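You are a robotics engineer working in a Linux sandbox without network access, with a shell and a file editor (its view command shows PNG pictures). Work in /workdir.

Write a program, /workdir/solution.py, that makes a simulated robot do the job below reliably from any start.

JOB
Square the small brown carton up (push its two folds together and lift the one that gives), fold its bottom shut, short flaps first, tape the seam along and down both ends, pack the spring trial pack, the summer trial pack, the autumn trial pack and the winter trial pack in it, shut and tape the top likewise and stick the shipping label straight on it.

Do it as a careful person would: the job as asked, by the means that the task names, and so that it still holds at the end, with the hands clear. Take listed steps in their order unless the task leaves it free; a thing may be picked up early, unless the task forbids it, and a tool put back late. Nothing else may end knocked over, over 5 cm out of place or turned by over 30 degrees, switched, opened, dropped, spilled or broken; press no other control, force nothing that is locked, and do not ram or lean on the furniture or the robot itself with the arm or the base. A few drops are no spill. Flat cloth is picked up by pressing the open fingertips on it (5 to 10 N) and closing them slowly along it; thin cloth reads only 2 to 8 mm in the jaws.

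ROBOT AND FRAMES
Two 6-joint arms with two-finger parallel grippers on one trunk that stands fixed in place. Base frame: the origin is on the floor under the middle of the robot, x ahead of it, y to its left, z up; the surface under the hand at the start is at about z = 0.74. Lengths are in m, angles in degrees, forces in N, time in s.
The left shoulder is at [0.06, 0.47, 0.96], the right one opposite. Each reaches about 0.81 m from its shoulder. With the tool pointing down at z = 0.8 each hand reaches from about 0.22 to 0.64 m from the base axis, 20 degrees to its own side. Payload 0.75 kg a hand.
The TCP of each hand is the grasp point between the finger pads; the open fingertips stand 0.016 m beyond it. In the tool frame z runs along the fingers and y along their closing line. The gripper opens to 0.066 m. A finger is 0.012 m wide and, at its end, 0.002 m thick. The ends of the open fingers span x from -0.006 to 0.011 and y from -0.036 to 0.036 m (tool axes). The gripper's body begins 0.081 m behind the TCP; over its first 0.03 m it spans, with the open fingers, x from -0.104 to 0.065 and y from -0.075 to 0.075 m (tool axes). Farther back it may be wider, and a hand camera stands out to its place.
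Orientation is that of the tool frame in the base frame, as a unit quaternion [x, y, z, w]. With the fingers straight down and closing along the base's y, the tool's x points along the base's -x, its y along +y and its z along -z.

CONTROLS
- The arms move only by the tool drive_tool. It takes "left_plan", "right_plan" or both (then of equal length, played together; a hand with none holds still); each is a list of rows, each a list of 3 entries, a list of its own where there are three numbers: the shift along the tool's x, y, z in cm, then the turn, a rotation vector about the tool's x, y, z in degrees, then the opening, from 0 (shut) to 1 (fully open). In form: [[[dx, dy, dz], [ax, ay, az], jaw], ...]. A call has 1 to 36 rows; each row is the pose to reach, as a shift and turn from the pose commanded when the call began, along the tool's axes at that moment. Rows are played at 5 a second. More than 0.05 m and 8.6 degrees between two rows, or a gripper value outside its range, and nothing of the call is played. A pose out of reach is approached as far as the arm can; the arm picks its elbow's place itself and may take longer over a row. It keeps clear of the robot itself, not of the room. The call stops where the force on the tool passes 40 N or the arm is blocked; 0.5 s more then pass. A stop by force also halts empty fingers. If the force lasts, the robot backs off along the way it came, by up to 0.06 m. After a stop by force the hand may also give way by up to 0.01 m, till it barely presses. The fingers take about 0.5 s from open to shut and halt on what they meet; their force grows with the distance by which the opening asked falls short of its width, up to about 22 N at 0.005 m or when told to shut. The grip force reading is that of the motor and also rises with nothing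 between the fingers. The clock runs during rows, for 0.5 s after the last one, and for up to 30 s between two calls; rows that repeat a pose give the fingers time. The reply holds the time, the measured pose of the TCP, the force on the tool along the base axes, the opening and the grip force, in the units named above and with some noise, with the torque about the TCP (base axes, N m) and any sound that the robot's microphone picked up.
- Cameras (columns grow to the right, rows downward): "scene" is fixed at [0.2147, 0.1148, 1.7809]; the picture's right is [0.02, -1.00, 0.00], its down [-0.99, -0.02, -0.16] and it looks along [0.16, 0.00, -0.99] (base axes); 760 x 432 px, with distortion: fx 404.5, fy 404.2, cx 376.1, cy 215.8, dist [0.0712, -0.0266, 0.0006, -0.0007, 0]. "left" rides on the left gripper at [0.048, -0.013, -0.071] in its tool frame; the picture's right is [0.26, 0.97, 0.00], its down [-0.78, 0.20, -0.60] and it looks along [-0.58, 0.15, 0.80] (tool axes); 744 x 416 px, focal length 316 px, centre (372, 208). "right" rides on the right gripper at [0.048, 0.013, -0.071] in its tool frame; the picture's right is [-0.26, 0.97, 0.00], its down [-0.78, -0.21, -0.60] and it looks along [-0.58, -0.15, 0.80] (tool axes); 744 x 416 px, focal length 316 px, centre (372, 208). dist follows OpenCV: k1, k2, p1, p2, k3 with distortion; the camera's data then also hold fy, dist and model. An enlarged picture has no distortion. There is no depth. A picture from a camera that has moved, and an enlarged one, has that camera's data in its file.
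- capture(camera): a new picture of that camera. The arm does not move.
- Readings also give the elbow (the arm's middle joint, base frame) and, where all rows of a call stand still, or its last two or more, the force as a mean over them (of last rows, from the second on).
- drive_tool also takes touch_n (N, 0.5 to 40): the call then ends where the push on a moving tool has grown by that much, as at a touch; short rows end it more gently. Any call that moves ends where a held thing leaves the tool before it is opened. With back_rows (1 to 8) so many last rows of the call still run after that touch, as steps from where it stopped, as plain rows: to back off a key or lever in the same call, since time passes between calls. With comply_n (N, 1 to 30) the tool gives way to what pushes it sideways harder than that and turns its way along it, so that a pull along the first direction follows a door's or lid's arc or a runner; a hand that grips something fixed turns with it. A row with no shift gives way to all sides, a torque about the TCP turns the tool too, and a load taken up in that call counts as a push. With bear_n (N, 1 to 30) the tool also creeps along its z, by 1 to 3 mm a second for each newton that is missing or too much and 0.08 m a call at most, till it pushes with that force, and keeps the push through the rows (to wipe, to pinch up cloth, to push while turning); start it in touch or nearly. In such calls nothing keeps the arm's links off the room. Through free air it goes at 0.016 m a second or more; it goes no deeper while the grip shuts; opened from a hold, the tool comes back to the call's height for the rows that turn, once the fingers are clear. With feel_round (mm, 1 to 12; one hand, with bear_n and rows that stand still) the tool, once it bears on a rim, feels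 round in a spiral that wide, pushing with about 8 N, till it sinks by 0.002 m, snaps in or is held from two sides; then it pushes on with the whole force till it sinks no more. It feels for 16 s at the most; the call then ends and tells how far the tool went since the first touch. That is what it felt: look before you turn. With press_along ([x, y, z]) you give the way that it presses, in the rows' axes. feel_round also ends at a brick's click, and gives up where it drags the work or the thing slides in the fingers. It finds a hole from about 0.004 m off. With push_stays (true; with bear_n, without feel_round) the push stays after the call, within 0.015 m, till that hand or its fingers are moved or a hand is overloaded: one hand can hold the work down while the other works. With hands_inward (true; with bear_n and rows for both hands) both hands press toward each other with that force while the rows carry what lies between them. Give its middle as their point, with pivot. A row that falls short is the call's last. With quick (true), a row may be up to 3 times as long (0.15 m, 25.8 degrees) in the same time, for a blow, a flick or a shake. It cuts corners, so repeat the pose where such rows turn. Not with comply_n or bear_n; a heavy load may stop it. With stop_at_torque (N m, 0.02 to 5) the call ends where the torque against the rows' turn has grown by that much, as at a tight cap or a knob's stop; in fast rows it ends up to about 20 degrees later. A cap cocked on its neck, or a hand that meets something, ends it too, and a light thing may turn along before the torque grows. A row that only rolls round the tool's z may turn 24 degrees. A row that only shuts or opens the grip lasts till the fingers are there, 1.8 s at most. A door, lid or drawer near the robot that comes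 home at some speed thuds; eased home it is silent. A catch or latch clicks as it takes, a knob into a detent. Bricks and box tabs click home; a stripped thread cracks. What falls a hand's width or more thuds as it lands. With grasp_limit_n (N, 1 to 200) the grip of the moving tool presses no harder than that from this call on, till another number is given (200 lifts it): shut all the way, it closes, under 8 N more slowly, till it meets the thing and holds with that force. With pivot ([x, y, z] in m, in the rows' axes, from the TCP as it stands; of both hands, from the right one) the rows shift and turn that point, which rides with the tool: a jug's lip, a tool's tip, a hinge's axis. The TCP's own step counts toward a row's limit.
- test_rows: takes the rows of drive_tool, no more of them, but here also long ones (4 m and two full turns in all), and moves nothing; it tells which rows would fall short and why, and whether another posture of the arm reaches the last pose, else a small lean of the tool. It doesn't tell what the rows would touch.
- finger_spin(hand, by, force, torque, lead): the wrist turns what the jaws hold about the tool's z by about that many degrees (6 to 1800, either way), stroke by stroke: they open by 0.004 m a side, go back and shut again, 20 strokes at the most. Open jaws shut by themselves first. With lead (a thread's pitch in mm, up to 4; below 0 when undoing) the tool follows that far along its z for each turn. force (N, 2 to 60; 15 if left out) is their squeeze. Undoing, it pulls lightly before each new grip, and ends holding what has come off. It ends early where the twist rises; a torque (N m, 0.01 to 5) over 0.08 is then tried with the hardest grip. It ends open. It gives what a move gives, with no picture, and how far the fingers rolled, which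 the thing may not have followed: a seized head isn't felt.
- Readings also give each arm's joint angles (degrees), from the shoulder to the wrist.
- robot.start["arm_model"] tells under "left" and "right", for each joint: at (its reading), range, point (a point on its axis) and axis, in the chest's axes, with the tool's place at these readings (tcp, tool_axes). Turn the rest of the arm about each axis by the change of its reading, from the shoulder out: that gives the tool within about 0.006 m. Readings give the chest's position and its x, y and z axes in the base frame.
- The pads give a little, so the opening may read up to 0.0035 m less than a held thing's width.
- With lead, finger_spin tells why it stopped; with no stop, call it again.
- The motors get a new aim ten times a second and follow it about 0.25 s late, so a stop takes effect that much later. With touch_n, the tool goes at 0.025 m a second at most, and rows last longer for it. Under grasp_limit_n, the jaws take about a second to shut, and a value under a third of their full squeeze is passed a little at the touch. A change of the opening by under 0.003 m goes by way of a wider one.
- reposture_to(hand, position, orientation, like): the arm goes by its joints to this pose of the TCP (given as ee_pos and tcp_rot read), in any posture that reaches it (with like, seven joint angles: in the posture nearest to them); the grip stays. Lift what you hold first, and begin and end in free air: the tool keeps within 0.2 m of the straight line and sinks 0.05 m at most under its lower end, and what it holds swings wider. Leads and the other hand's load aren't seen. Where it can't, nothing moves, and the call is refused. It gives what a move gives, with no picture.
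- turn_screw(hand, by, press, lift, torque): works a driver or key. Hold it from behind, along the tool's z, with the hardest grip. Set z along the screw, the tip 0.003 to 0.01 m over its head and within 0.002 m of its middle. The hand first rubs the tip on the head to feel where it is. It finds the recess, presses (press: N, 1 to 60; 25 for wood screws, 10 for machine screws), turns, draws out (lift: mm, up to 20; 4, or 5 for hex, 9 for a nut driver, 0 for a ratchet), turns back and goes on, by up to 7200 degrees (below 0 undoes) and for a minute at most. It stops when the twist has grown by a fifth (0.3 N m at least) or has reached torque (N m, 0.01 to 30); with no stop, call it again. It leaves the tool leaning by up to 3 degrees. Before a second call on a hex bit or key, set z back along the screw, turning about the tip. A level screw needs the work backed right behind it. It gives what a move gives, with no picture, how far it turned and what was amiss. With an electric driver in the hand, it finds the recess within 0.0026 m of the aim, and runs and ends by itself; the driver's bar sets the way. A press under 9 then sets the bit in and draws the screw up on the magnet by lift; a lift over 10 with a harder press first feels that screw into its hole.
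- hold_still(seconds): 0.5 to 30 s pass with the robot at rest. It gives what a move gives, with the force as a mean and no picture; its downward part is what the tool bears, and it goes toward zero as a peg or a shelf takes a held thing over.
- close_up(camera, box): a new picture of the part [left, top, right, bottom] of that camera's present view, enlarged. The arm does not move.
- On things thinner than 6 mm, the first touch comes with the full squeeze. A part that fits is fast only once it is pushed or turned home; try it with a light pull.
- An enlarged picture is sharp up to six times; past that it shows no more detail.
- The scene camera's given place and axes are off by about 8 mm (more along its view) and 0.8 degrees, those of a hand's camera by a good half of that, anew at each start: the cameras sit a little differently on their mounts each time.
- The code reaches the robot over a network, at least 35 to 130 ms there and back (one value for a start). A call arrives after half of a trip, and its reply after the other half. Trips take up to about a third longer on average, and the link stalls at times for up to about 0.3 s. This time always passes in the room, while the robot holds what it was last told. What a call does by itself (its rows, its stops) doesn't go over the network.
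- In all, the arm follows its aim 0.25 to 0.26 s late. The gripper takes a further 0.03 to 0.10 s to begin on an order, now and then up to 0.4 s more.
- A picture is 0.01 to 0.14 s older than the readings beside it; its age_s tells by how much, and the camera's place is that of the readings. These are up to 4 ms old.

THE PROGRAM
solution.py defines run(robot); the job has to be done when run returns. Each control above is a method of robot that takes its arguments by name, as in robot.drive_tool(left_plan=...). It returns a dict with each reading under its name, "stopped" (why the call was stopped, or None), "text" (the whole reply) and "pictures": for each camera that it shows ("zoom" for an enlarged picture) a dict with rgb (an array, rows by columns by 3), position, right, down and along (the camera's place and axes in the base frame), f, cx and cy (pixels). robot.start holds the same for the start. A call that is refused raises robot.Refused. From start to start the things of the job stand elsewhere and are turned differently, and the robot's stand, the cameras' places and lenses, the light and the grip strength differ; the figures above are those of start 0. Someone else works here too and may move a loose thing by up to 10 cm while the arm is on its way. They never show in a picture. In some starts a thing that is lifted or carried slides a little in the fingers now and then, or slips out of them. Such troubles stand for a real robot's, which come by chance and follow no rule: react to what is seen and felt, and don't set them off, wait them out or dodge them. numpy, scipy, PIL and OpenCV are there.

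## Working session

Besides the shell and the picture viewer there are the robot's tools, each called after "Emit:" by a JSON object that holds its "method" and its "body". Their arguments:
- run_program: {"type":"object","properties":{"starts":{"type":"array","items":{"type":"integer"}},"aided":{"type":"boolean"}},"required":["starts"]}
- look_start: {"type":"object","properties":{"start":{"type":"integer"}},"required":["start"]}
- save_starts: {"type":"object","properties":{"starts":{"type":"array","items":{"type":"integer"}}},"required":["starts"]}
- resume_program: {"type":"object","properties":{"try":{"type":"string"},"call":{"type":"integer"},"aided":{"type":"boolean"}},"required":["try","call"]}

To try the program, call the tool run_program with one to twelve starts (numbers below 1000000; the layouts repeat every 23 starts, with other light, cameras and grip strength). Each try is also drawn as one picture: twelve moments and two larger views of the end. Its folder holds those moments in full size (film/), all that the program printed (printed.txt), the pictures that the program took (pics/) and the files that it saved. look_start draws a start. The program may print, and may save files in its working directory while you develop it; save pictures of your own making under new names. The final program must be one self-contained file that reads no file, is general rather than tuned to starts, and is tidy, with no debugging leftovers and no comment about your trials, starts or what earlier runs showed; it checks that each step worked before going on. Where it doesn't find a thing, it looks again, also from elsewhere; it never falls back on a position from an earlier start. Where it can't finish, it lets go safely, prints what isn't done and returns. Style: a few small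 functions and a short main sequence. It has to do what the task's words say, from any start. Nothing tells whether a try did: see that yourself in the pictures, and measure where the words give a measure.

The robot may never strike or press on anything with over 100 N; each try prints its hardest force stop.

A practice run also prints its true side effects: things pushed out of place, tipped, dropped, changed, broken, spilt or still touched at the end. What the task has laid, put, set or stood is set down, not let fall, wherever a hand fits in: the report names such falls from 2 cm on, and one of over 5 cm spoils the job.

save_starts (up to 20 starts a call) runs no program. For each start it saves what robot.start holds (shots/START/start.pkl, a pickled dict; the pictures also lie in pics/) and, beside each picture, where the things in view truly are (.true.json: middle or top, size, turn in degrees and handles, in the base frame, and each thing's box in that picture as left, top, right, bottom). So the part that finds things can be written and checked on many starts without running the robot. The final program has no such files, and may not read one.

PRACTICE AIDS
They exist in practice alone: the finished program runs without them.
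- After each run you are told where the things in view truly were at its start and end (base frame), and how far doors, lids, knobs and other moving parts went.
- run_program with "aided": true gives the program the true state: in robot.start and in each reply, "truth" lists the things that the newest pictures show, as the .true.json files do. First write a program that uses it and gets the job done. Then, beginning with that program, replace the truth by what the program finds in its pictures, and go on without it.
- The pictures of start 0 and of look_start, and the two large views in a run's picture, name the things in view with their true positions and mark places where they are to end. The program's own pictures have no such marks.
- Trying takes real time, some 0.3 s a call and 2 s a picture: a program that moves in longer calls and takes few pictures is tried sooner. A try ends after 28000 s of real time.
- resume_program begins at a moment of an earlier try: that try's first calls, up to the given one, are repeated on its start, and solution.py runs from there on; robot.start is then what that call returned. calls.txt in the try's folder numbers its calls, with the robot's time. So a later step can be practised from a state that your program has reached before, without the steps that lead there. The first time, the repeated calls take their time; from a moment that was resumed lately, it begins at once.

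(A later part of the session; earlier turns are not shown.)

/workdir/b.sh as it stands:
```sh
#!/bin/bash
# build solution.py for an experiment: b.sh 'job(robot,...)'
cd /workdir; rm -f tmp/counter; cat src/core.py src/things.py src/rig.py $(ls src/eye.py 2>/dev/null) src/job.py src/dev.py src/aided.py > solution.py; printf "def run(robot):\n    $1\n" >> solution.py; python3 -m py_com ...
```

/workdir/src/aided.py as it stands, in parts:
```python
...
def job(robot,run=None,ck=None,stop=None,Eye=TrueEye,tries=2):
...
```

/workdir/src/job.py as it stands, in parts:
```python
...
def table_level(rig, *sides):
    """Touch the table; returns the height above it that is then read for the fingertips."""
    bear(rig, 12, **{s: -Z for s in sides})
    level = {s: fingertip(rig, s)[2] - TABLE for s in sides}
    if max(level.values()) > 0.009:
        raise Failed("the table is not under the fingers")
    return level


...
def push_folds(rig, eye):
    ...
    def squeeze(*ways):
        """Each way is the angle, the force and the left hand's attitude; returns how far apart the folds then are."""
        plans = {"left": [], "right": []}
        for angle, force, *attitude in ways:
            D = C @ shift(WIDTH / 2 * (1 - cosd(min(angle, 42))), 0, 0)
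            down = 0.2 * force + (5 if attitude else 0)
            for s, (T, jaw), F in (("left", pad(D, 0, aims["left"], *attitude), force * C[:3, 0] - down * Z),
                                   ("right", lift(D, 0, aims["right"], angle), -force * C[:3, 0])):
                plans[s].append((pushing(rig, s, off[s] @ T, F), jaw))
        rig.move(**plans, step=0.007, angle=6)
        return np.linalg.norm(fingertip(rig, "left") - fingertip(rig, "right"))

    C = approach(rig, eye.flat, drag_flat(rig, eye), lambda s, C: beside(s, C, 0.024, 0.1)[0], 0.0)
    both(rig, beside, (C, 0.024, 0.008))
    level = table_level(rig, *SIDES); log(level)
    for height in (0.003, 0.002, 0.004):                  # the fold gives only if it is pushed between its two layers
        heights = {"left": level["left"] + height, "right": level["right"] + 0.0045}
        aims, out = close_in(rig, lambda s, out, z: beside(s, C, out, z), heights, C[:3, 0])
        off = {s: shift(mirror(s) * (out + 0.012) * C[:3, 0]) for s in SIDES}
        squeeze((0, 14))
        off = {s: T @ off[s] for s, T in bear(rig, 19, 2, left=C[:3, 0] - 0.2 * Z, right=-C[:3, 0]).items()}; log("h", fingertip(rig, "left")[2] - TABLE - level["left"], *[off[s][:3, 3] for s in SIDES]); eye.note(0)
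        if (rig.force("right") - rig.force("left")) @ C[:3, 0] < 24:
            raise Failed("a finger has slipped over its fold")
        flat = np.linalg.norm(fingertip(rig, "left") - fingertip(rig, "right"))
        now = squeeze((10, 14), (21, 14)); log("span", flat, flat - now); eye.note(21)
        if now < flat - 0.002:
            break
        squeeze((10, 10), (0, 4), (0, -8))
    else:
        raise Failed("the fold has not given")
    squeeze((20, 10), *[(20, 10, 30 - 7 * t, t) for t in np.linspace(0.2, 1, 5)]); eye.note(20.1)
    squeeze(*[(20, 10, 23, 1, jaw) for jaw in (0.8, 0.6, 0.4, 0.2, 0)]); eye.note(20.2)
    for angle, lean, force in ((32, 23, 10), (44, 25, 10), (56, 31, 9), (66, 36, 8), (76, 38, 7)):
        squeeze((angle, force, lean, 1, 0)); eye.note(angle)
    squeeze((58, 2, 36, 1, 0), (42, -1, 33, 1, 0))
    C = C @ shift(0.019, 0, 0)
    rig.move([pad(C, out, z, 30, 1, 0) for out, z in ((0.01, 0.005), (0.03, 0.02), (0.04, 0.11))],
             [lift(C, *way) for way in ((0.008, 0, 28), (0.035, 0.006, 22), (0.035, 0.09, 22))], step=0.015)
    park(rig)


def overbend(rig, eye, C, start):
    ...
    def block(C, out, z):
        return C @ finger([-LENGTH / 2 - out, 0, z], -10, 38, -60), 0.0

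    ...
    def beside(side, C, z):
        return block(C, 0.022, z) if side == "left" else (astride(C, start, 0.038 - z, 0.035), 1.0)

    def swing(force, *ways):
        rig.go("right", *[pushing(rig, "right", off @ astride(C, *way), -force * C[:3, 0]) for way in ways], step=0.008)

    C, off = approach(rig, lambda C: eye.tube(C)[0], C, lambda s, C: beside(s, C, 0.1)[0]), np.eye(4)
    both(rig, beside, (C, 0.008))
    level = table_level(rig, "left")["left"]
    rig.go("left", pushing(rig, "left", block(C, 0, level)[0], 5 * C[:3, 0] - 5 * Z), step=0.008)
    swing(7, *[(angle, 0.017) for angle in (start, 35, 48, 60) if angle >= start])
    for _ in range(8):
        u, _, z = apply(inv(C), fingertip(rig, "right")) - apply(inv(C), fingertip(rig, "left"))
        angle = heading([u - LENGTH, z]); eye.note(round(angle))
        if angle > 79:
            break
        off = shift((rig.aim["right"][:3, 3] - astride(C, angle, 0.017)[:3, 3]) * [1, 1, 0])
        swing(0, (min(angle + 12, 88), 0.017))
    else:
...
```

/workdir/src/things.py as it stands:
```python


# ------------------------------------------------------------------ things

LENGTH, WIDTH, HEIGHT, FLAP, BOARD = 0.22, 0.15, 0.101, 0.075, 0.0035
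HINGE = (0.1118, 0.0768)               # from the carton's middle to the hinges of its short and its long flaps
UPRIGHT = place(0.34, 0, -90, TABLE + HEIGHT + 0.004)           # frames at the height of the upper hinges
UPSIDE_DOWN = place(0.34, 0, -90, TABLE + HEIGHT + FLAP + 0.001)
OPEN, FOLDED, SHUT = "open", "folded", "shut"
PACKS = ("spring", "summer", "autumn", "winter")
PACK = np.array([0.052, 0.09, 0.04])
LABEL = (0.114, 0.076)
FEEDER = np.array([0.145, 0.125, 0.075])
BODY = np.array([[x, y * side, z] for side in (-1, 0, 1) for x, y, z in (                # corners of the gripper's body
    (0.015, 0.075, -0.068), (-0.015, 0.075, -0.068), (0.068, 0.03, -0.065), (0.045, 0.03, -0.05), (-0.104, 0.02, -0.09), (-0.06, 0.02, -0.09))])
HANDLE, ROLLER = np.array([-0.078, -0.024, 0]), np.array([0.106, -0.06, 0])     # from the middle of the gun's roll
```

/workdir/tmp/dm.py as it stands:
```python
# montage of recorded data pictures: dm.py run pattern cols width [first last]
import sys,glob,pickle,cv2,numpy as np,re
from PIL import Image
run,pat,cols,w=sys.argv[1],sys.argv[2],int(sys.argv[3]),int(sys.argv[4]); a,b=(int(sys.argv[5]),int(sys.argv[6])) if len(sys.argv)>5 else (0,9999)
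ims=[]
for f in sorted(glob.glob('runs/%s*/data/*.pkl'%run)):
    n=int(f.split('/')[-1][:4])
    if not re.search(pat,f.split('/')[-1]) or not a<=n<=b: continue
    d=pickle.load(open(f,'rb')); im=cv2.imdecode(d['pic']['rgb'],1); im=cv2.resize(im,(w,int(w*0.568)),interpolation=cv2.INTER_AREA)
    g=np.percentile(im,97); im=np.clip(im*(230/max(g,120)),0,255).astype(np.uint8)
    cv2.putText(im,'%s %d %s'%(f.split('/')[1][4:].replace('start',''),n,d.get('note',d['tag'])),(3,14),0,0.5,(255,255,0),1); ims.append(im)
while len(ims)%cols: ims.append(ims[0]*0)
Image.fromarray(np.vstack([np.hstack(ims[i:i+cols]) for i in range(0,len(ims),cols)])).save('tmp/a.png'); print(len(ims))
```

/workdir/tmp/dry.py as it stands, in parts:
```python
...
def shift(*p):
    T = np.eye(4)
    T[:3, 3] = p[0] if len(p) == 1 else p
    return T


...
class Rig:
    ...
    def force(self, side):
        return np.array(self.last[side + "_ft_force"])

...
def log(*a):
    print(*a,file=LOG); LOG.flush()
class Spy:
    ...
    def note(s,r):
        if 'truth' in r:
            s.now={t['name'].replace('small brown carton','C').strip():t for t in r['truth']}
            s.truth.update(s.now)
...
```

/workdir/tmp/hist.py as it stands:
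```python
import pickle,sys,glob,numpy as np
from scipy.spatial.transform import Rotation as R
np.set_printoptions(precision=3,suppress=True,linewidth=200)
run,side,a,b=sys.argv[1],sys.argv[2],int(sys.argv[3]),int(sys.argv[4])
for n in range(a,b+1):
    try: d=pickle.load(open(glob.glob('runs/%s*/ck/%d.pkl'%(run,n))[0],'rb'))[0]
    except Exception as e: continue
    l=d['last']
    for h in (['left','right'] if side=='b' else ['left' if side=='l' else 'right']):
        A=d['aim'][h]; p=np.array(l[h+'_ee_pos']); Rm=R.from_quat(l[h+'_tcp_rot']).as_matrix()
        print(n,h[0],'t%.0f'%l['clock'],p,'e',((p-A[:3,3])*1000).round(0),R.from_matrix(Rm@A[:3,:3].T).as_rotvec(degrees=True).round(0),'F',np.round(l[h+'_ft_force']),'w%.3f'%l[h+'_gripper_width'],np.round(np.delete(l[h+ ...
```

```bash
cd /workdir; python3 tmp/hist.py 084_start1 l 64 77;  python3 tmp/hist.py 084_start20 b 82 102 | cut -c1-130; for r in runs/084_start8 runs/084_start14; do echo $r; sed -n '/== 4/,$p' $r/log.txt | cut -c1-150 | grep -v "^  tube\|^   in"| head -30; done
```

```text
64 l t82 [0.344 0.04  0.757] e [18. 28. -2.] [3. 0. 1.] F [-10.  28.  18.] w0.000 [ 50  42  89  30  40 -66] 
65 l t84 [0.349 0.04  0.757] e [22. 25. -1.] [2. 0. 1.] F [-8. 28. 20.] w0.000 [ 47  42  92  42  38 -80] 
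66 l t84 [0.349 0.04  0.757] e [22. 25. -1.] [2. 0. 1.] F [-8. 28. 20.] w0.000 [ 47  42  92  42  38 -80] 
67 l t85 [0.349 0.038 0.757] e [0. 0. 0.] [0. 0. 0.] F [ 0. -2.  4.] w0.000 [ 46  43  94  52  37 -91] stopped in row 4 (right hand): the force
68 l t86 [0.347 0.038 0.758] e [-2.  0.  1.] [-0.  0. -0.] F [-0.  2.  6.] w0.015 [ 46  43  94  52  38 -91] 
69 l t88 [0.355 0.068 0.791] e [-1.  3. -8.] [ 1.  1. -0.] F [ 3. -2. -3.] w0.016 [ 42  36  98  49  41 -89] 
70 l t92 [0.356 0.068 1.018] e [  0.   4. -12.] [ 1.  1. -0.] F [ 1. -0. -3.] w0.016 [ 42  17  81  32  70 -61] 
71 l t97 [0.27  0.432 1.038] e [2. 2. 2.] [-1. -0. -0.] F [ 2. -0.  1.] w0.066 [ 12 -35 126  -1  79  12] 
72 l t97 [0.27  0.432 1.038] e [2. 2. 2.] [-1. -0. -0.] F [ 2. -0.  1.] w0.066 [ 12 -35 126  -1  79  12] 
73 l t97 [0.27  0.432 1.038] e [2. 2. 2.] [-1. -0. -0.] F [ 2. -0.  1.] w0.066 [ 12 -35 126  -1  79  12] 
74 l t97 [0.27  0.432 1.038] e [2. 2. 2.] [-1. -0. -0.] F [ 2. -0.  1.] w0.066 [ 12 -35 126  -1  79  12] 
75 l t97 [0.27  0.432 1.038] e [2. 2. 2.] [-1. -0. -0.] F [ 2. -0.  1.] w0.066 [ 12 -35 126  -1  79  12] 
76 l t101 [0.349 0.08  0.853] e [-1.  6.  1.] [0. 0. 0.] F [-3.  1.  1.] w0.066 [ 41  25 106  54  39 -35] 
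77 l t101 [0.349 0.08  0.853] e [-1.  6.  1.] [0. 0. 0.] F [-3.  1.  1.] w0.066 [ 41  25 106  54  39 -35] 
82 l t102 [0.389 0.063 0.757] e [25. 35. -2.] [3. 0. 2.] F [-10.  30.  20.] w0.000 [ 43  45  84  29  46 -74] 
82 r t102 [ 0.404 -0.29   0.855] e [ 13. -25.   3.] [-1. -1. -2.] F [  0. -16.  10.] w0.000 [ 18  14 117  26  45   2] 
83 l t102 [0.389 0.063 0.757] e [25. 35. -2.] [3. 0. 2.] F [-10.  30.  20.] w0.000 [ 43  45  84  29  46 -74] 
83 r t102 [ 0.404 -0.29   0.855] e [ 13. -25.   3.] [-1. -1. -2.] F [  0. -16.  10.] w0.000 [ 18  14 117  26  45   2] 
84 l t104 [0.394 0.062 0.757] e [28. 31. -2.] [ 2. -0.  2.] F [-5. 22. 12.] w0.000 [ 41  46  85  39  45 -84] 
84 r t104 [ 0.405 -0.275  0.874] e [ 15. -31.   6.] [-0. -1. -3.] F [ -6. -18.  16.] w0.000 [ 18  12 116  32  46   0] 
85 l t104 [0.394 0.062 0.757] e [28. 31. -2.] [ 2. -0.  2.] F [-5. 22. 12.] w0.000 [ 41  46  85  39  45 -84] 
85 r t104 [ 0.405 -0.275  0.874] e [ 15. -31.   6.] [-0. -1. -3.] F [ -6. -18.  16.] w0.000 [ 18  12 116  32  46   0] 
86 l t105 [0.381 0.042 0.758] e [14.  9.  0.] [ 1. -1.  1.] F [ 0.  5. -0.] w0.000 [ 42  46  86  50  44 -93] 
86 r t105 [ 0.391 -0.233  0.879] e [  1. -11.   2.] [ 0.  0. -1.] F [-4. -7.  1.] w0.000 [ 25  12 114  32  46   5] 
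87 l t105 [0.381 0.042 0.758] e [14.  9.  0.] [ 1. -1.  1.] F [ 0.  5. -0.] w0.000 [ 42  46  86  50  44 -93] 
87 r t105 [ 0.391 -0.233  0.879] e [  1. -11.   2.] [ 0.  0. -1.] F [-4. -7.  1.] w0.000 [ 25  12 114  32  46   5] 
88 l t107 [0.39  0.051 0.757] e [21. 14.  0.] [ 1. -1.  2.] F [ 2.  7. -0.] w0.000 [ 40  46  87  53  44 -97] 
88 r t107 [ 0.394 -0.217  0.883] e [  4. -17.  -0.] [-0.  0. -1.] F [ -4. -11.   1.] w0.000 [ 27  14 112  30  47   9] 
89 l t107 [0.39  0.051 0.757] e [21. 14.  0.] [ 1. -1.  2.] F [ 2.  7. -0.] w0.000 [ 40  46  87  53  44 -97] 
89 r t107 [ 0.394 -0.217  0.883] e [  4. -17.  -0.] [-0.  0. -1.] F [ -4. -11.   1.] w0.000 [ 27  14 112  30  47   9] 
90 l t111 [0.389 0.05  0.757] e [ 6. -0.  2.] [-0. -0.  1.] F [ 2. -1.  6.] w0.000 [ 41  46  85  46  45 -91] 
90 r t111 [ 0.398 -0.286  0.852] e [-0.  2.  5.] [ 1. -0. -0.] F [ 1. -1.  2.] w0.000 [ 19  14 117  26  46   1] 
91 l t114 [0.401 0.099 0.851] e [ -1.   1. -13.] [ 1.  1. -0.] F [ 3. -2. -3.] w0.000 [ 36  33  88  35  56 -83] 
91 r t114 [ 0.395 -0.348  0.89 ] e [-6.  2. -5.] [ 1.  1. -0.] F [ 1. -1. -2.] w0.000 [ 15   8 115  10  57  10] 
92 l t119 [0.271 0.427 1.036] e [ 3. -3.  0.] [-0. -0. -0.] F [ 2. -1.  1.] w0.066 [ 13 -34 126  -2  78  13] 
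92 r t119 [ 0.266 -0.43   1.037] e [-2. -0.  1.] [1. 0. 0.] F [3. 1. 1.] w0.066 [ 12 -35 126  -1  79  12] 
93 l t119 [0.271 0.427 1.036] e [ 3. -3.  0.] [-0. -0. -0.] F [ 2. -1.  1.] w0.066 [ 13 -34 126  -2  78  13] 
93 r t119 [ 0.266 -0.43   1.037] e [-2. -0.  1.] [1. 0. 0.] F [3. 1. 1.] w0.066 [ 12 -35 126  -1  79  12] 
94 l t119 [0.271 0.427 1.036] e [ 3. -3.  0.] [-0. -0. -0.] F [ 2. -1.  1.] w0.066 [ 13 -34 126  -2  78  13] 
94 r t119 [ 0.266 -0.43   1.037] e [-2. -0.  1.] [1. 0. 0.] F [3. 1. 1.] w0.066 [ 12 -35 126  -1  79  12] 
95 l t123 [0.367 0.073 0.852] e [-0.  2. -1.] [ 1.  0. -0.] F [-3.  3.  1.] w0.066 [ 41  27 103  51  38 -31] 
95 r t123 [ 0.404 -0.356  0.913] e [-6.  1.  2.] [ 1.  1. -0.] F [-3.  1.  0.] w0.066 [  2   9 114  34  64 -21] 
96 l t123 [0.367 0.073 0.852] e [-0.  2. -1.] [ 1.  0. -0.] F [-3.  3.  1.] w0.066 [ 41  27 103  51  38 -31] 
96 r t123 [ 0.404 -0.356  0.913] e [-6.  1.  2.] [ 1.  1. -0.] F [-3.  1.  0.] w0.066 [  2   9 114  34  64 -21] 
97 l t125 [0.368 0.072 0.762] e [1. 1. 1.] [ 0. -0. -0.] F [-1.  2.  2.] w0.000 [ 41  39 103  68  32 -51] 
97 r t125 [ 0.404 -0.303  0.824] e [-1.  3.  6.] [ 1. -0. -0.] F [ 1. -0.  1.] w0.066 [ 10  20 118  44  48 -27] 
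98 l t126 [0.367 0.072 0.758] e [ 3. -2.  4.] [-0. -1. -0.] F [ 1. -0.  2.] w0.000 [ 41  39 103  70  31 -54] 
98 r t126 [ 0.404 -0.303  0.823] e [-0.  2.  5.] [ 1. -0. -0.] F [1. 0. 2.] w0.066 [ 10  21 118  44  48 -28] 
99 l t127 [0.365 0.074 0.755] e [ 5. -3.  8.] [-1. -1.  0.] F [1. 0. 8.] w0.000 [ 41  40 104  73  31 -57] 
99 r t127 [ 0.404 -0.303  0.823] e [-1.  2.  5.] [ 1. -0. -0.] F [ 2. -1.  1.] w0.066 [ 10  21 118  44  48 -28] 
100 l t128 [0.365 0.074 0.754] e [ 6. -5. 11.] [-1. -1.  0.] F [-0.  2. 13.] w0.000 [ 41  40 105  74  31 -58] 
100 r t128 [ 0.404 -0.303  0.823] e [-1.  2.  4.] [ 1. -0. -0.] F [0. 0. 1.] w0.066 [ 10  21 118  44  48 -28] 
101 l t129 [0.366 0.071 0.759] e [0. 0. 0.] [0. 0. 0.] F [0. 0. 1.] w0.000 [ 41  39 104  71  31 -53] stopped in row 4 (left hand):
101 r t129 [ 0.404 -0.303  0.823] e [0. 0. 0.] [0. 0. 0.] F [ 0. -0. -0.] w0.066 [ 10  21 118  44  48 -28] stopped in row 4 (left 
102 l t130 [0.366 0.071 0.759] e [ 0. -0.  1.] [-0.  0.  0.] F [-2.  4.  9.] w0.015 [ 41  39 104  71  31 -53] 
102 r t130 [ 0.404 -0.303  0.823] e [0. 0. 0.] [0. 0. 0.] F [-0. -0. -0.] w0.066 [ 10  21 118  44  48 -28] 
runs/084_start8
== 4 squaring the carton up
{'left': np.float64(0.004486663839711746), 'right': np.float64(0.0005585802887663194)}
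h 0.0011091270326406555 [-0.0166 -0.009   0.0029] [-0.002   0.0019  0.0007]
    0 2 [ 0.384 -0.067] -88 [ 3 17  6] [ -1 -17   0]
span 0.3799499236618446 0.004849441116022202
    21 18 [ 0.378 -0.071] -87 [-2 22  4] [  1 -16  -1]
    20.1 19 [ 0.37  -0.077] -85 [-2 13 11] [  2 -15   1]
    20.2 19 [ 0.36  -0.076] -82 [-12  24  16] [  2 -17   2]
    32 29 [ 0.364 -0.079] -84 [-10  25  16] [  0 -14   2]
    44 41 [ 0.371 -0.084] -83 [-9 26 18] [  2 -15   8]
    56 52 [ 0.374 -0.087] -83 [-6 25 22] [ -3 -16  13]
    66 78 [ 0.37  -0.099] -84 [4 6 6] [-4 -3  0]
    76 82 [ 0.374 -0.099] -83 [3 5 4] [ -4 -10   0]
PRINT square up: the table is not under the fingers
PRINT square up: the table is not under the fingers
GAVE UP squaring the carton up the table is not under the fingers
runs/084_start14
== 4 squaring the carton up
{'left': np.float64(0.0008760086242689535), 'right': np.float64(-0.0001937330707952878)}
h 0.003563098707718204 [-0.0209 -0.0143  0.0035] [-0.003   0.0053  0.0007]
    0 2 [ 0.421 -0.058] -85 [ 5 15  8] [  1 -17   2]
span 0.3696171687241712 0.0037712490971777424
    21 17 [ 0.418 -0.061] -85 [-4 23  6] [  0 -17  -1]
    20.1 18 [ 0.411 -0.066] -83 [-1 13 11] [  4 -14   1]
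    20.2 18 [ 0.402 -0.066] -81 [-12  23  14] [  4 -16   2]
    32 28 [ 0.407 -0.07 ] -82 [-11  24  14] [  2 -16   4]
    44 42 [ 0.414 -0.076] -81 [-11  27  18] [  4 -13   8]
    56 54 [ 0.418 -0.079] -82 [-3 21 18] [ -1 -15  13]
    66 80 [ 0.404 -0.1  ] -81 [0 3 3] [-3 -6  1]
    76 82 [ 0.408 -0.093] -83 [0 7 4] [ -4 -10   0]
  #113 drive_tool: stopped in row 5 (left hand): the force on the tool passed its limit at 40 N (the readings | 
PRINT square up: stopped in row 5 (left hand): the force on the tool passed its limit at 40 N (the readings are from after the stop); the commanded po
  #127 drive_tool: stopped in row 4 (left hand): the force on the tool passed its limit at 40 N (the readings | 
PRINT square up: stopped in row 4 (left hand): the force on the tool passed its limit at 40 N (the readings are from after the stop); the commanded po
GAVE UP squaring the carton up stopped in row 4 (left hand): the force on the tool passed its limit at 40 N (the readings are from after the stop); th
```

```bash
cd /workdir; grep -n "PRINT\|tube" runs/084_start8/log.txt | tail -5; python3 tmp/hist.py 084_start8 l 104 131 | cut -c1-130 | awk '!seen[$4 $5 $6]++'; python3 tmp/dm.py 084_start8 'note|tube' 4 380 80 125
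```

```text
41:PRINT square up: the table is not under the fingers
42:  tube [ 0.371 -0.098] -84 30
43:  tube [ 0.371 -0.098] -84 30
44:  tube [ 0.371 -0.098] -84 30
45:PRINT square up: the table is not under the fingers
104 l t135 [0.37  0.028 0.765] e [17.  8.  6.] [-0. -1.  1.] F [3. 5. 4.] w0.000 [ 44  45  89  56  41 -96] 
106 l t138 [0.368 0.027 0.764] e [ 2. -4.  7.] [-1. -1. -0.] F [-2. -2.  6.] w0.000 [ 45  45  86  47  42 -88] 
107 l t142 [0.379 0.078 0.852] e [ -3.   2. -12.] [ 1.  1. -0.] F [ 1. -2. -3.] w0.000 [ 40  32  90  35  53 -78] 
108 l t146 [0.269 0.428 1.036] e [ 2. -2. -0.] [-1. -1. -1.] F [ 3. -1.  2.] w0.066 [ 13 -35 126  -2  78  12] 
111 l t150 [0.358 0.045 0.852] e [-0.  1. -1.] [ 1. -0. -0.] F [-2.  4.  1.] w0.066 [ 45  29  99  50  37 -27] 
113 l t152 [0.359 0.043 0.763] e [ 1. -0.  2.] [-0. -0. -0.] F [-1.  0.  2.] w0.000 [ 45  40 100  67  30 -47] 
114 l t152 [0.36  0.043 0.762] e [ 5. -4.  9.] [-1. -1. -0.] F [-1.  2.  7.] w0.000 [ 45  40 100  69  30 -49] 
116 l t154 [0.355 0.038 0.766] e [-5. -5.  4.] [-0.  0. -1.] F [-5.  1.  8.] w0.015 [ 45  40 100  70  30 -50] 
117 l t156 [0.362 0.075 0.792] e [ 0.  0. -8.] [ 1.  0. -0.] F [ 4. -4. -3.] w0.016 [ 41  34 106  65  33 -48] 
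118 l t160 [0.36  0.076 1.016] e [ -1.   2. -14.] [ 1.  1. -0.] F [-0. -1. -2.] w0.016 [41 12 91 36 58 -8] 
119 l t164 [0.269 0.429 1.037] e [ 2. -1.  1.] [-1. -0. -1.] F [2. 0. 1.] w0.066 [ 12 -35 126  -2  78  12] 
124 l t168 [0.355 0.047 0.851] e [-3.  4. -2.] [ 1.  0. -1.] F [-2.  2.  1.] w0.066 [ 45  28 100  50  37 -27] 
126 l t169 [0.356 0.046 0.762] e [-1.  2.  1.] [ 0. -0. -1.] F [-2.  2.  2.] w0.000 [ 45  40 100  66  31 -46] 
127 l t170 [0.358 0.045 0.762] e [ 3. -2.  9.] [-1. -1. -0.] F [-1.  4. 10.] w0.000 [ 44  40 100  69  30 -50] 
128 l t172 [0.353 0.039 0.766] e [-5. -5.  4.] [-0.  0. -1.] F [-2.  0.  7.] w0.015 [ 45  40 100  69  30 -49] 
129 l t173 [0.361 0.077 0.793] e [ 1.  1. -8.] [ 1.  0. -0.] F [ 3. -4. -5.] w0.016 [ 41  34 106  64  33 -47] 
130 l t178 [0.358 0.078 1.017] e [ -2.   2. -13.] [ 1.  1. -0.] F [ 0. -1. -3.] w0.016 [41 12 91 35 58 -7] 
16
```

View /workdir/tmp/a.png

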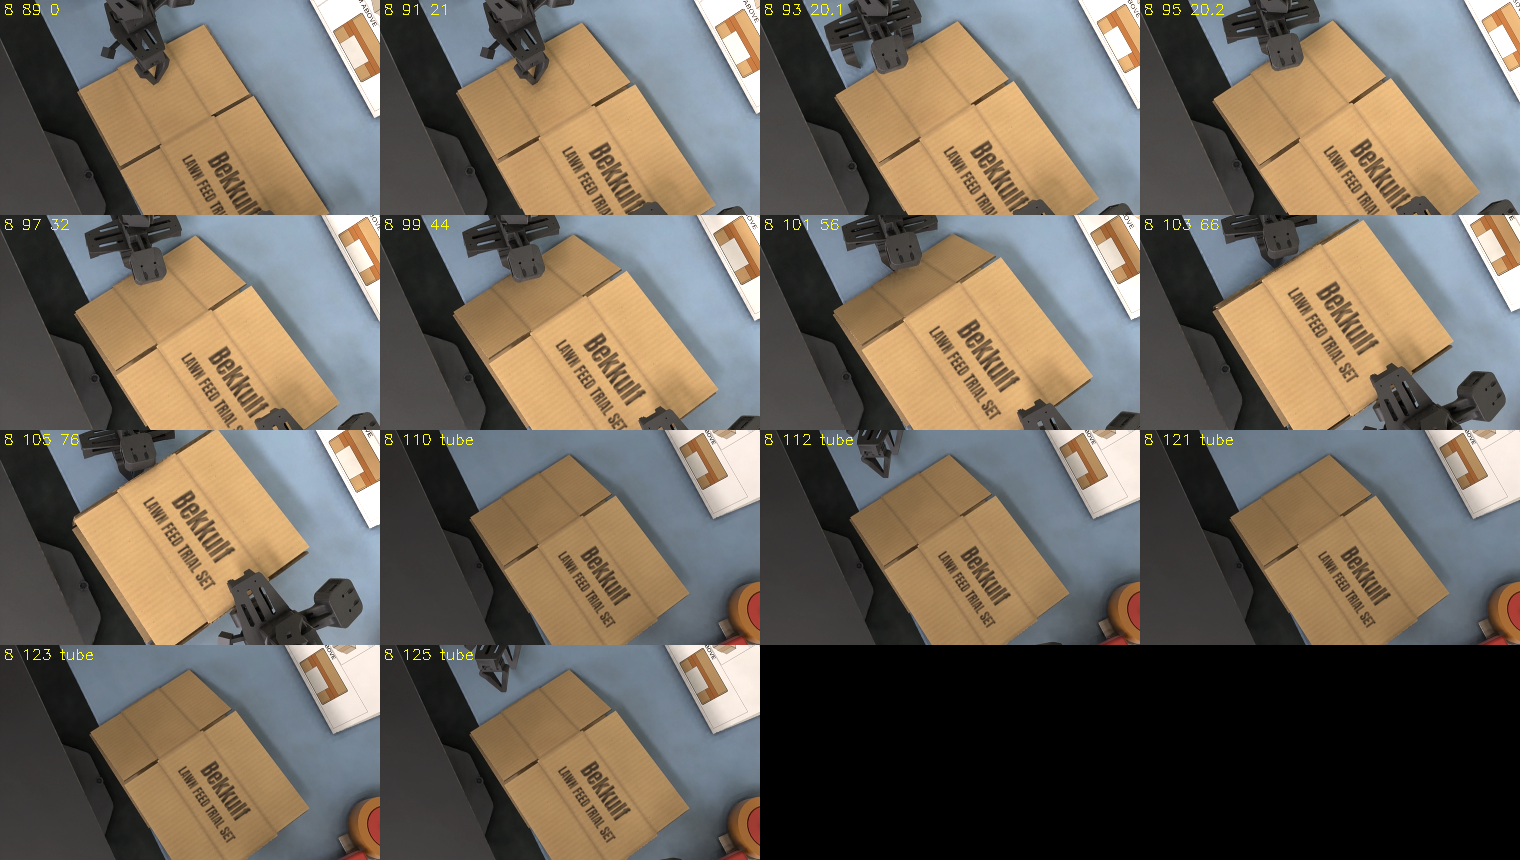

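```bash
cd /workdir; python3 - <<'E'
s=open('src/job.py').read()
s=s.replace("if max(level.values()) > 0.009:","if max(level.values()) > 0.015:")
s=s.replace("for height in (0.003, 0.002, 0.004):                  #","for height in (0.004, 0.005, 0.003):                  #")
old=s[s.index('    squeeze((20, 10), *[(20, 10, 30 - 7'):s.index('    C = C @ shift(0.019, 0, 0)')]
new='''    force = 7
    for ways in ([(22, 30, 0, 1)] + [(22, 30 - 7 * t, t, 1) for t in np.linspace(0.2, 1, 5)], [(22, 23, 1, jaw) for jaw in (0.8, 0.6, 0.4, 0.2, 0)],
                 *[[(angle, lean, 1, 0)] for angle, lean in ((32, 23), (44, 25), (56, 31), (68, 36), (80, 38))]):
        squeeze(*[(angle, force, *attitude) for angle, *attitude in ways]); eye.note(ways[0][0]); log("      force", round(force, 1))
        force += 0.7 * (6 + 70 / ways[0][0] - rig.force("right") @ C[:3, 0])
    squeeze((60, force - 5, 36, 1, 0), (42, force - 7, 33, 1, 0))
'''
s=s.replace(old,new)
s=s.replace("down = 0.2 * force + (5 if attitude else 0)","down = 5 if attitude else 0.2 * force")
old=s[s.index('    level = table_level(rig, "left")["left"]\n'):s.index('    swing(7, *[(angle, 0.017)')]
new='''    table_level(rig, "left")
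    C = C @ shift(-0.012, 0, 0)
'''
s=s.replace(old,new)
s=s.replace('return block(C, 0.022, z) if side == "left"','return block(C, 0.016, z) if side == "left"')
open('src/job.py','w').write(s)
E
./b.sh 'job(robot,stop=6)'
```

```text
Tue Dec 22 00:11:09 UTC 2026
```

Emit:
{"method": "run_program", "body": {"starts": [1,8,10,20], "aided": true}}

```text
start 1: the program ran to its end; ended at 254 s after 181 calls; force stops 1, the hardest at 40 N; side effects: none; picture: runs/085_start1/film.png
truly, at the start (base frame, m): small brown carton middle [0.471, -0.083, 0.742], turned -66.0 degrees; spring trial pack middle [0.389, 0.313, 0.76], turned -138.0 degrees; small brown carton inside top [0.43, -0.101, 0.818], turned -66.0 degrees; summer trial pack middle [0.411, 0.158, 0.76], turned 133.0 degrees; autumn trial pack middle [0.486, 0.291, 0.76], turned -173.0 degrees; winter trial pack middle [0.525, 0.174, 0.76], turned -89.0 degrees; shipping label middle [0.652, 0.165, 0.815], turned -118.0 degrees; small brown carton left bottom flap middle [0.379, -0.085, 0.748], turned to 0.0 degrees (shut 90.0, open 0.0); small brown carton front bottom flap middle [0.389, -0.119, 0.742], turned to 0.0 degrees (shut 90.0, open 0.0); small brown carton left wall middle [0.456, -0.051, 0.748], turned to 2.0 degrees (shut 90.0, open 0.0); small brown carton left top flap middle [0.534, -0.017, 0.748], turned to 0.0 degrees (shut 90.0, open 0.0); small brown carton back bottom flap middle [0.449, -0.256, 0.751], turned to 0.0 degrees (shut 90.0, open 0.0); small brown carton front top flap middle [0.552, -0.047, 0.742], turned to 0.0 degrees (shut 90.0, open 0.0); small brown carton back wall middle [0.531, -0.22, 0.751], turned to 178.0 degrees (shut 90.0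, open 0.0); label feeder middle [0.675, 0.153, 0.777], turned -118.0 degrees; small brown carton back top flap middle [0.612, -0.184, 0.751], turned to 0.0 degrees (shut 90.0, open 0.0)
truly, at the end (base frame, m): small brown carton middle [0.404, -0.069, 0.742], turned -83.0 degrees; spring trial pack middle [0.389, 0.313, 0.76], turned -138.0 degrees; summer trial pack middle [0.537, 0.418, 0.76], turned 90.0 degrees; autumn trial pack middle [0.486, 0.291, 0.76], turned -173.0 degrees; winter trial pack middle [0.413, 0.417, 0.76], turned -119.0 degrees; shipping label middle [0.652, 0.165, 0.815], turned -118.0 degrees; small brown carton right bottom flap middle [0.335, -0.199, 0.818], turned to -0.0 degrees (shut 90.0, open 0.0); small brown carton right wall middle [0.419, -0.188, 0.818], turned to 83.3 degrees (shut 90.0, open 0.0); small brown carton back bottom flap middle [0.318, -0.097, 0.894], turned to 0.0 degrees (shut 90.0, open 0.0); small brown carton back wall middle [0.406, -0.086, 0.894], turned to 96.7 degrees (shut 90.0, open 0.0); small brown carton right top flap middle [0.503, -0.178, 0.818], turned to -0.0 degrees (shut 90.0, open 0.0); red tape gun middle [0.598, -0.488, 0.769], turned 23.0 degrees; small brown carton back top flap middle [0.494, -0.075, 0.894], turned to 0.0 degrees (shut 90.0, open 0.0)
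truly, parts that move: small brown carton left bottom flap turns from 90 (shut) to 0 (open) degrees: 0 at the start, 0 to 0 on the way, 0 at the end; small brown carton front bottom flap turns from 90 (shut) to 0 (open) degrees: 0 at the start, 0 to 0.2 on the way, 0.2 at the end; small brown carton left wall turns from 90 (shut) to 0 (open) degrees: 2 at the start, 2 to 135 on the way, 83.3 at the end; small brown carton left top flap turns from 90 (shut) to 0 (open) degrees: 0 at the start, 0 to 4.1 on the way, 1.2 at the end; small brown carton back bottom flap turns from 90 (shut) to 0 (open) degrees: 0 at the start, 0 to 0 on the way, 0 at the end; small brown carton front top flap turns from 90 (shut) to 0 (open) degrees: 0 at the start, 0 to 1.1 on the way, 1.1 at the end; small brown carton back wall turns from 90 (shut) to 0 (open) degrees: 178 at the start, 45 to 178 on the way, 96.7 at the end; small brown carton back top flap turns from 90 (shut) to 0 (open) degrees: 0 at the start, 0 to 0 on the way, 0 at the end
square up: stopped in row 7 (left hand): the force on the tool passed its limit at 40 N (the readings are from after the stop); the commanded pose is now the measured one
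stand on end: a pose is out of reach
stand on end: a pose is out of reach

start 8: the program ran to its end; ended at 188 s after 139 calls; force stops 0; side effects: none; picture: runs/085_start8/film.png
truly, at the start (base frame, m): spring trial pack middle [0.454, 0.326, 0.76], turned 140.0 degrees; small brown carton inside top [0.362, -0.111, 0.818], turned -81.0 degrees; summer trial pack middle [0.339, 0.374, 0.76], turned -25.0 degrees; autumn trial pack middle [0.433, 0.16, 0.76], turned 52.0 degrees; winter trial pack middle [0.583, 0.166, 0.76], turned 120.0 degrees; shipping label middle [0.575, 0.329, 0.815], turned -117.0 degrees; small brown carton left bottom flap middle [0.316, -0.083, 0.748], turned to 0.0 degrees (shut 90.0, open 0.0); label feeder middle [0.599, 0.317, 0.777], turned -117.0 degrees; small brown carton front bottom flap middle [0.318, -0.118, 0.742], turned to 0.0 degrees (shut 90.0, open 0.0); small brown carton left wall middle [0.4, -0.069, 0.748], turned to 2.0 degrees (shut 90.0, open 0.0); small brown carton left top flap middle [0.484, -0.055, 0.748], turned to 0.0 degrees (shut 90.0, open 0.0); small brown carton back bottom flap middle [0.342, -0.266, 0.751], turned to 0.0 degrees (shut 90.0, open 0.0); small brown carton front top flap middle [0.493, -0.089, 0.742], turned to 0.0 degrees (shut 90.0, open 0.0); small brown carton back wall middle [0.43, -0.252, 0.751], turned to 178.0 degrees (shut 90.0, open 0.0); small brown carton back top flap middle [0.518, -0.237, 0.751], turned to 0.0 degrees (shut 90.0, open 0.0)
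truly, at the end (base frame, m): small brown carton middle [0.379, -0.069, 0.742], turned -83.0 degrees; spring trial pack middle [0.454, 0.326, 0.76], turned 140.0 degrees; summer trial pack middle [0.339, 0.374, 0.76], turned -25.0 degrees; autumn trial pack middle [0.344, 0.237, 0.76], turned 88.0 degrees; winter trial pack middle [0.476, 0.431, 0.76], turned 87.0 degrees; shipping label middle [0.575, 0.329, 0.815], turned -117.0 degrees; small brown carton right bottom flap middle [0.309, -0.204, 0.817], turned to 0.0 degrees (shut 90.0, open 0.0); small brown carton right wall middle [0.394, -0.195, 0.817], turned to 78.3 degrees (shut 90.0, open 0.0); small brown carton back bottom flap middle [0.295, -0.109, 0.892], turned to 0.0 degrees (shut 90.0, open 0.0); small brown carton back wall middle [0.383, -0.099, 0.892], turned to 101.7 degrees (shut 90.0, open 0.0); small brown carton right top flap middle [0.478, -0.185, 0.817], turned to -0.0 degrees (shut 90.0, open 0.0); small brown carton back top flap middle [0.471, -0.089, 0.892], turned to 0.0 degrees (shut 90.0, open 0.0); label feeder middle [0.599, 0.317, 0.777], turned -117.0 degrees; red tape gun middle [0.602, -0.421, 0.769], turned -4.0 degrees
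truly, parts that move: small brown carton left bottom flap turns from 90 (shut) to 0 (open) degrees: 0 at the start, 0 to 0 on the way, 0 at the end; small brown carton front bottom flap turns from 90 (shut) to 0 (open) degrees: 0 at the start, 0 to 0.2 on the way, 0.2 at the end; small brown carton left wall turns from 90 (shut) to 0 (open) degrees: 2 at the start, 2 to 133.4 on the way, 78.3 at the end; small brown carton left top flap turns from 90 (shut) to 0 (open) degrees: 0 at the start, 0 to 7.3 on the way, 1.2 at the end; small brown carton back bottom flap turns from 90 (shut) to 0 (open) degrees: 0 at the start, 0 to 0 on the way, 0 at the end; small brown carton front top flap turns from 90 (shut) to 0 (open) degrees: 0 at the start, 0 to 0.1 on the way, 0.1 at the end; small brown carton back wall turns from 90 (shut) to 0 (open) degrees: 178 at the start, 46.6 to 178 on the way, 101.7 at the end; small brown carton back top flap turns from 90 (shut) to 0 (open) degrees: 0 at the start, 0 to 0 on the way, 0 at the end
stand on end: a pose is out of reach
stand on end: a pose is out of reach

start 10: the program ran to its end; ended at 170 s after 125 calls; force stops 1, the hardest at 44 N; side effects: none; picture: runs/085_start10/film.png
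truly, at the start (base frame, m): spring trial pack middle [0.246, 0.255, 0.76], turned -58.0 degrees; small brown carton inside top [0.272, -0.116, 0.818], turned -56.0 degrees; summer trial pack middle [0.389, 0.41, 0.76], turned -66.0 degrees; autumn trial pack middle [0.405, 0.235, 0.76], turned -62.0 degrees; winter trial pack middle [0.312, 0.11, 0.76], turned -147.0 degrees; shipping label middle [0.526, 0.193, 0.815], turned -108.0 degrees; small brown carton left wall middle [0.289, -0.062, 0.748], turned to 2.0 degrees (shut 90.0, open 0.0); small brown carton left top flap middle [0.36, -0.015, 0.748], turned to 0.0 degrees (shut 90.0, open 0.0); small brown carton front top flap middle [0.383, -0.042, 0.742], turned to 0.0 degrees (shut 90.0, open 0.0); small brown carton left bottom flap middle [0.218, -0.109, 0.748], turned to 0.0 degrees (shut 90.0, open 0.0); small brown carton front bottom flap middle [0.235, -0.14, 0.742], turned to 0.0 degrees (shut 90.0, open 0.0); small brown carton back wall middle [0.392, -0.216, 0.751], turned to 178.0 degrees (shut 90.0, open 0.0); small brown carton back top flap middle [0.466, -0.167, 0.751], turned to 0.0 degrees (shut 90.0, open 0.0); label feeder middle [0.551, 0.185, 0.777], turned -108.0 degrees; small brown carton back bottom flap middle [0.318, -0.265, 0.751], turned to 0.0 degrees (shut 90.0, open 0.0); small brown carton right wall middle [0.411, -0.245, 0.744], turned to 2.0 degrees (shut 90.0, open 0.0)
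truly, at the end (base frame, m): small brown carton middle [0.377, -0.06, 0.742], turned -77.0 degrees; spring trial pack middle [0.246, 0.255, 0.76], turned -58.0 degrees; small brown carton inside top [0.334, -0.069, 0.818], turned -77.0 degrees; autumn trial pack middle [0.406, 0.239, 0.76], turned -63.0 degrees; winter trial pack middle [0.53, 0.42, 0.76], turned -90.0 degrees; shipping label middle [0.526, 0.193, 0.815], turned -108.0 degrees; red tape gun middle [0.431, -0.424, 0.769], turned 22.0 degrees; small brown carton right bottom flap middle [0.321, -0.196, 0.818], turned to 1.0 degrees (shut 90.0, open 0.0); small brown carton right wall middle [0.404, -0.178, 0.818], turned to 82.8 degrees (shut 90.0, open 0.0); small brown carton back bottom flap middle [0.295, -0.098, 0.894], turned to 0.0 degrees (shut 90.0, open 0.0); small brown carton back wall middle [0.381, -0.078, 0.894], turned to 97.2 degrees (shut 90.0, open 0.0); small brown carton right top flap middle [0.487, -0.159, 0.818], turned to -0.0 degrees (shut 90.0, open 0.0); small brown carton back top flap middle [0.468, -0.058, 0.894], turned to 0.0 degrees (shut 90.0, open 0.0)
truly, parts that move: small brown carton left wall turns from 90 (shut) to 0 (open) degrees: 2 at the start, 2 to 135 on the way, 82.8 at the end; small brown carton left top flap turns from 90 (shut) to 0 (open) degrees: 0 at the start, 0 to 14.3 on the way, 1.3 at the end; small brown carton front top flap turns from 90 (shut) to 0 (open) degrees: 0 at the start, 0 to 0.2 on the way, 0.2 at the end; small brown carton left bottom flap turns from 90 (shut) to 0 (open) degrees: 0 at the start, 0 to 0 on the way, 0 at the end; small brown carton front bottom flap turns from 90 (shut) to 0 (open) degrees: 0 at the start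, 0 to 3.1 on the way, 1.2 at the end; small brown carton back wall turns from 90 (shut) to 0 (open) degrees: 178 at the start, 45 to 178 on the way, 97.2 at the end; small brown carton back top flap turns from 90 (shut) to 0 (open) degrees: 0 at the start, 0 to 0 on the way, 0 at the end; small brown carton back bottom flap turns from 90 (shut) to 0 (open) degrees: 0 at the start, 0 to 0 on the way, 0 at the end
stand on end: a pose is out of reach
stand on end: stopped in row 4 (right hand): the force on the tool passed its limit at 44 N (the readings are from after the stop) (hand on the robot's body); the commanded pose is now the measured one

start 20: the program ran to its end; ended at 144 s after 102 calls; force stops 0; side effects: none; picture: runs/085_start20/film.png
truly, at the start (base frame, m): small brown carton middle [0.4, -0.045, 0.742], turned -90.0 degrees; spring trial pack middle [0.305, 0.27, 0.76], turned -88.0 degrees; small brown carton inside top [0.355, -0.045, 0.818], turned -90.0 degrees; summer trial pack middle [0.377, 0.191, 0.76], turned -106.0 degrees; autumn trial pack middle [0.43, 0.27, 0.76], turned -91.0 degrees; winter trial pack middle [0.441, 0.348, 0.76], turned 96.0 degrees; shipping label middle [0.555, 0.23, 0.815], turned -90.0 degrees; small brown carton left bottom flap middle [0.315, -0.01, 0.748], turned to 0.0 degrees (shut 90.0, open 0.0); small brown carton left wall middle [0.4, -0.01, 0.748], turned to 2.0 degrees (shut 90.0, open 0.0); small brown carton front bottom flap middle [0.311, -0.045, 0.742], turned to 0.0 degrees (shut 90.0, open 0.0); small brown carton left top flap middle [0.485, -0.01, 0.748], turned to 0.0 degrees (shut 90.0, open 0.0); small brown carton front top flap middle [0.489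, -0.045, 0.742], turned to 0.0 degrees (shut 90.0, open 0.0); small brown carton back bottom flap middle [0.311, -0.195, 0.751], turned to 0.0 degrees (shut 90.0, open 0.0); small brown carton back wall middle [0.4, -0.195, 0.751], turned to 178.0 degrees (shut 90.0, open 0.0); small brown carton back top flap middle [0.489, -0.195, 0.751], turned to 0.0 degrees (shut 90.0, open 0.0); label feeder middle [0.581, 0.23, 0.777], turned -90.0 degrees
truly, at the end (base frame, m): small brown carton middle [0.257, -0.003, 0.866], turned -92.0 degrees; spring trial pack middle [0.305, 0.27, 0.76], turned -88.0 degrees; small brown carton inside top [0.334, -0.006, 0.911], turned -92.0 degrees; summer trial pack middle [0.31, 0.42, 0.76], turned -89.0 degrees; autumn trial pack middle [0.43, 0.27, 0.76], turned -91.0 degrees; winter trial pack middle [0.441, 0.348, 0.76], turned 96.0 degrees; shipping label middle [0.555, 0.23, 0.815], turned -90.0 degrees; red tape gun middle [0.414, -0.476, 0.769], turned 10.0 degrees; small brown carton right bottom flap middle [0.33, -0.122, 0.951], turned to -0.8 degrees (shut 90.0, open 0.0); small brown carton left bottom flap middle [0.337, 0.103, 0.951], turned to -1.2 degrees (shut 90.0, open 0.0); small brown carton right wall middle [0.33, -0.122, 0.866], turned to 86.9 degrees (shut 90.0, open 0.0); small brown carton left wall middle [0.337, 0.102, 0.866], turned to 86.9 degrees (shut 90.0, open 0.0); small brown carton right top flap middle [0.33, -0.122, 0.782], turned to -0.0 degrees (shut 90.0, open 0.0); small brown carton left top flap middle [0.337, 0.101, 0.782], turned to 1.2 degrees (shut 90.0, open 0.0); small brown carton front bottom flap middle [0.258, -0.004, 0.955], turned to 1.3 degrees (shut 90.0, open 0.0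); small brown carton back bottom flap middle [0.41, -0.016, 0.955], turned to 0.0 degrees (shut 90.0, open 0.0)
truly, parts that move: small brown carton left bottom flap turns from 90 (shut) to 0 (open) degrees: 0 at the start, -8 to 2.5 on the way, -1.2 at the end; small brown carton left wall turns from 90 (shut) to 0 (open) degrees: 2 at the start, 2 to 128.4 on the way, 86.9 at the end; small brown carton front bottom flap turns from 90 (shut) to 0 (open) degrees: 0 at the start, 0 to 2.1 on the way, 1.3 at the end; small brown carton left top flap turns from 90 (shut) to 0 (open) degrees: 0 at the start, 0 to 2.7 on the way, 1.2 at the end; small brown carton front top flap turns from 90 (shut) to 0 (open) degrees: 0 at the start, 0 to 0.1 on the way, 0.1 at the end; small brown carton back bottom flap turns from 90 (shut) to 0 (open) degrees: 0 at the start, 0 to 0 on the way, 0 at the end; small brown carton back wall turns from 90 (shut) to 0 (open) degrees: 178 at the start, 51.6 to 178 on the way, 93.1 at the end; small brown carton back top flap turns from 90 (shut) to 0 (open) degrees: 0 at the start, 0 to 0 on the way, 0 at the end
```

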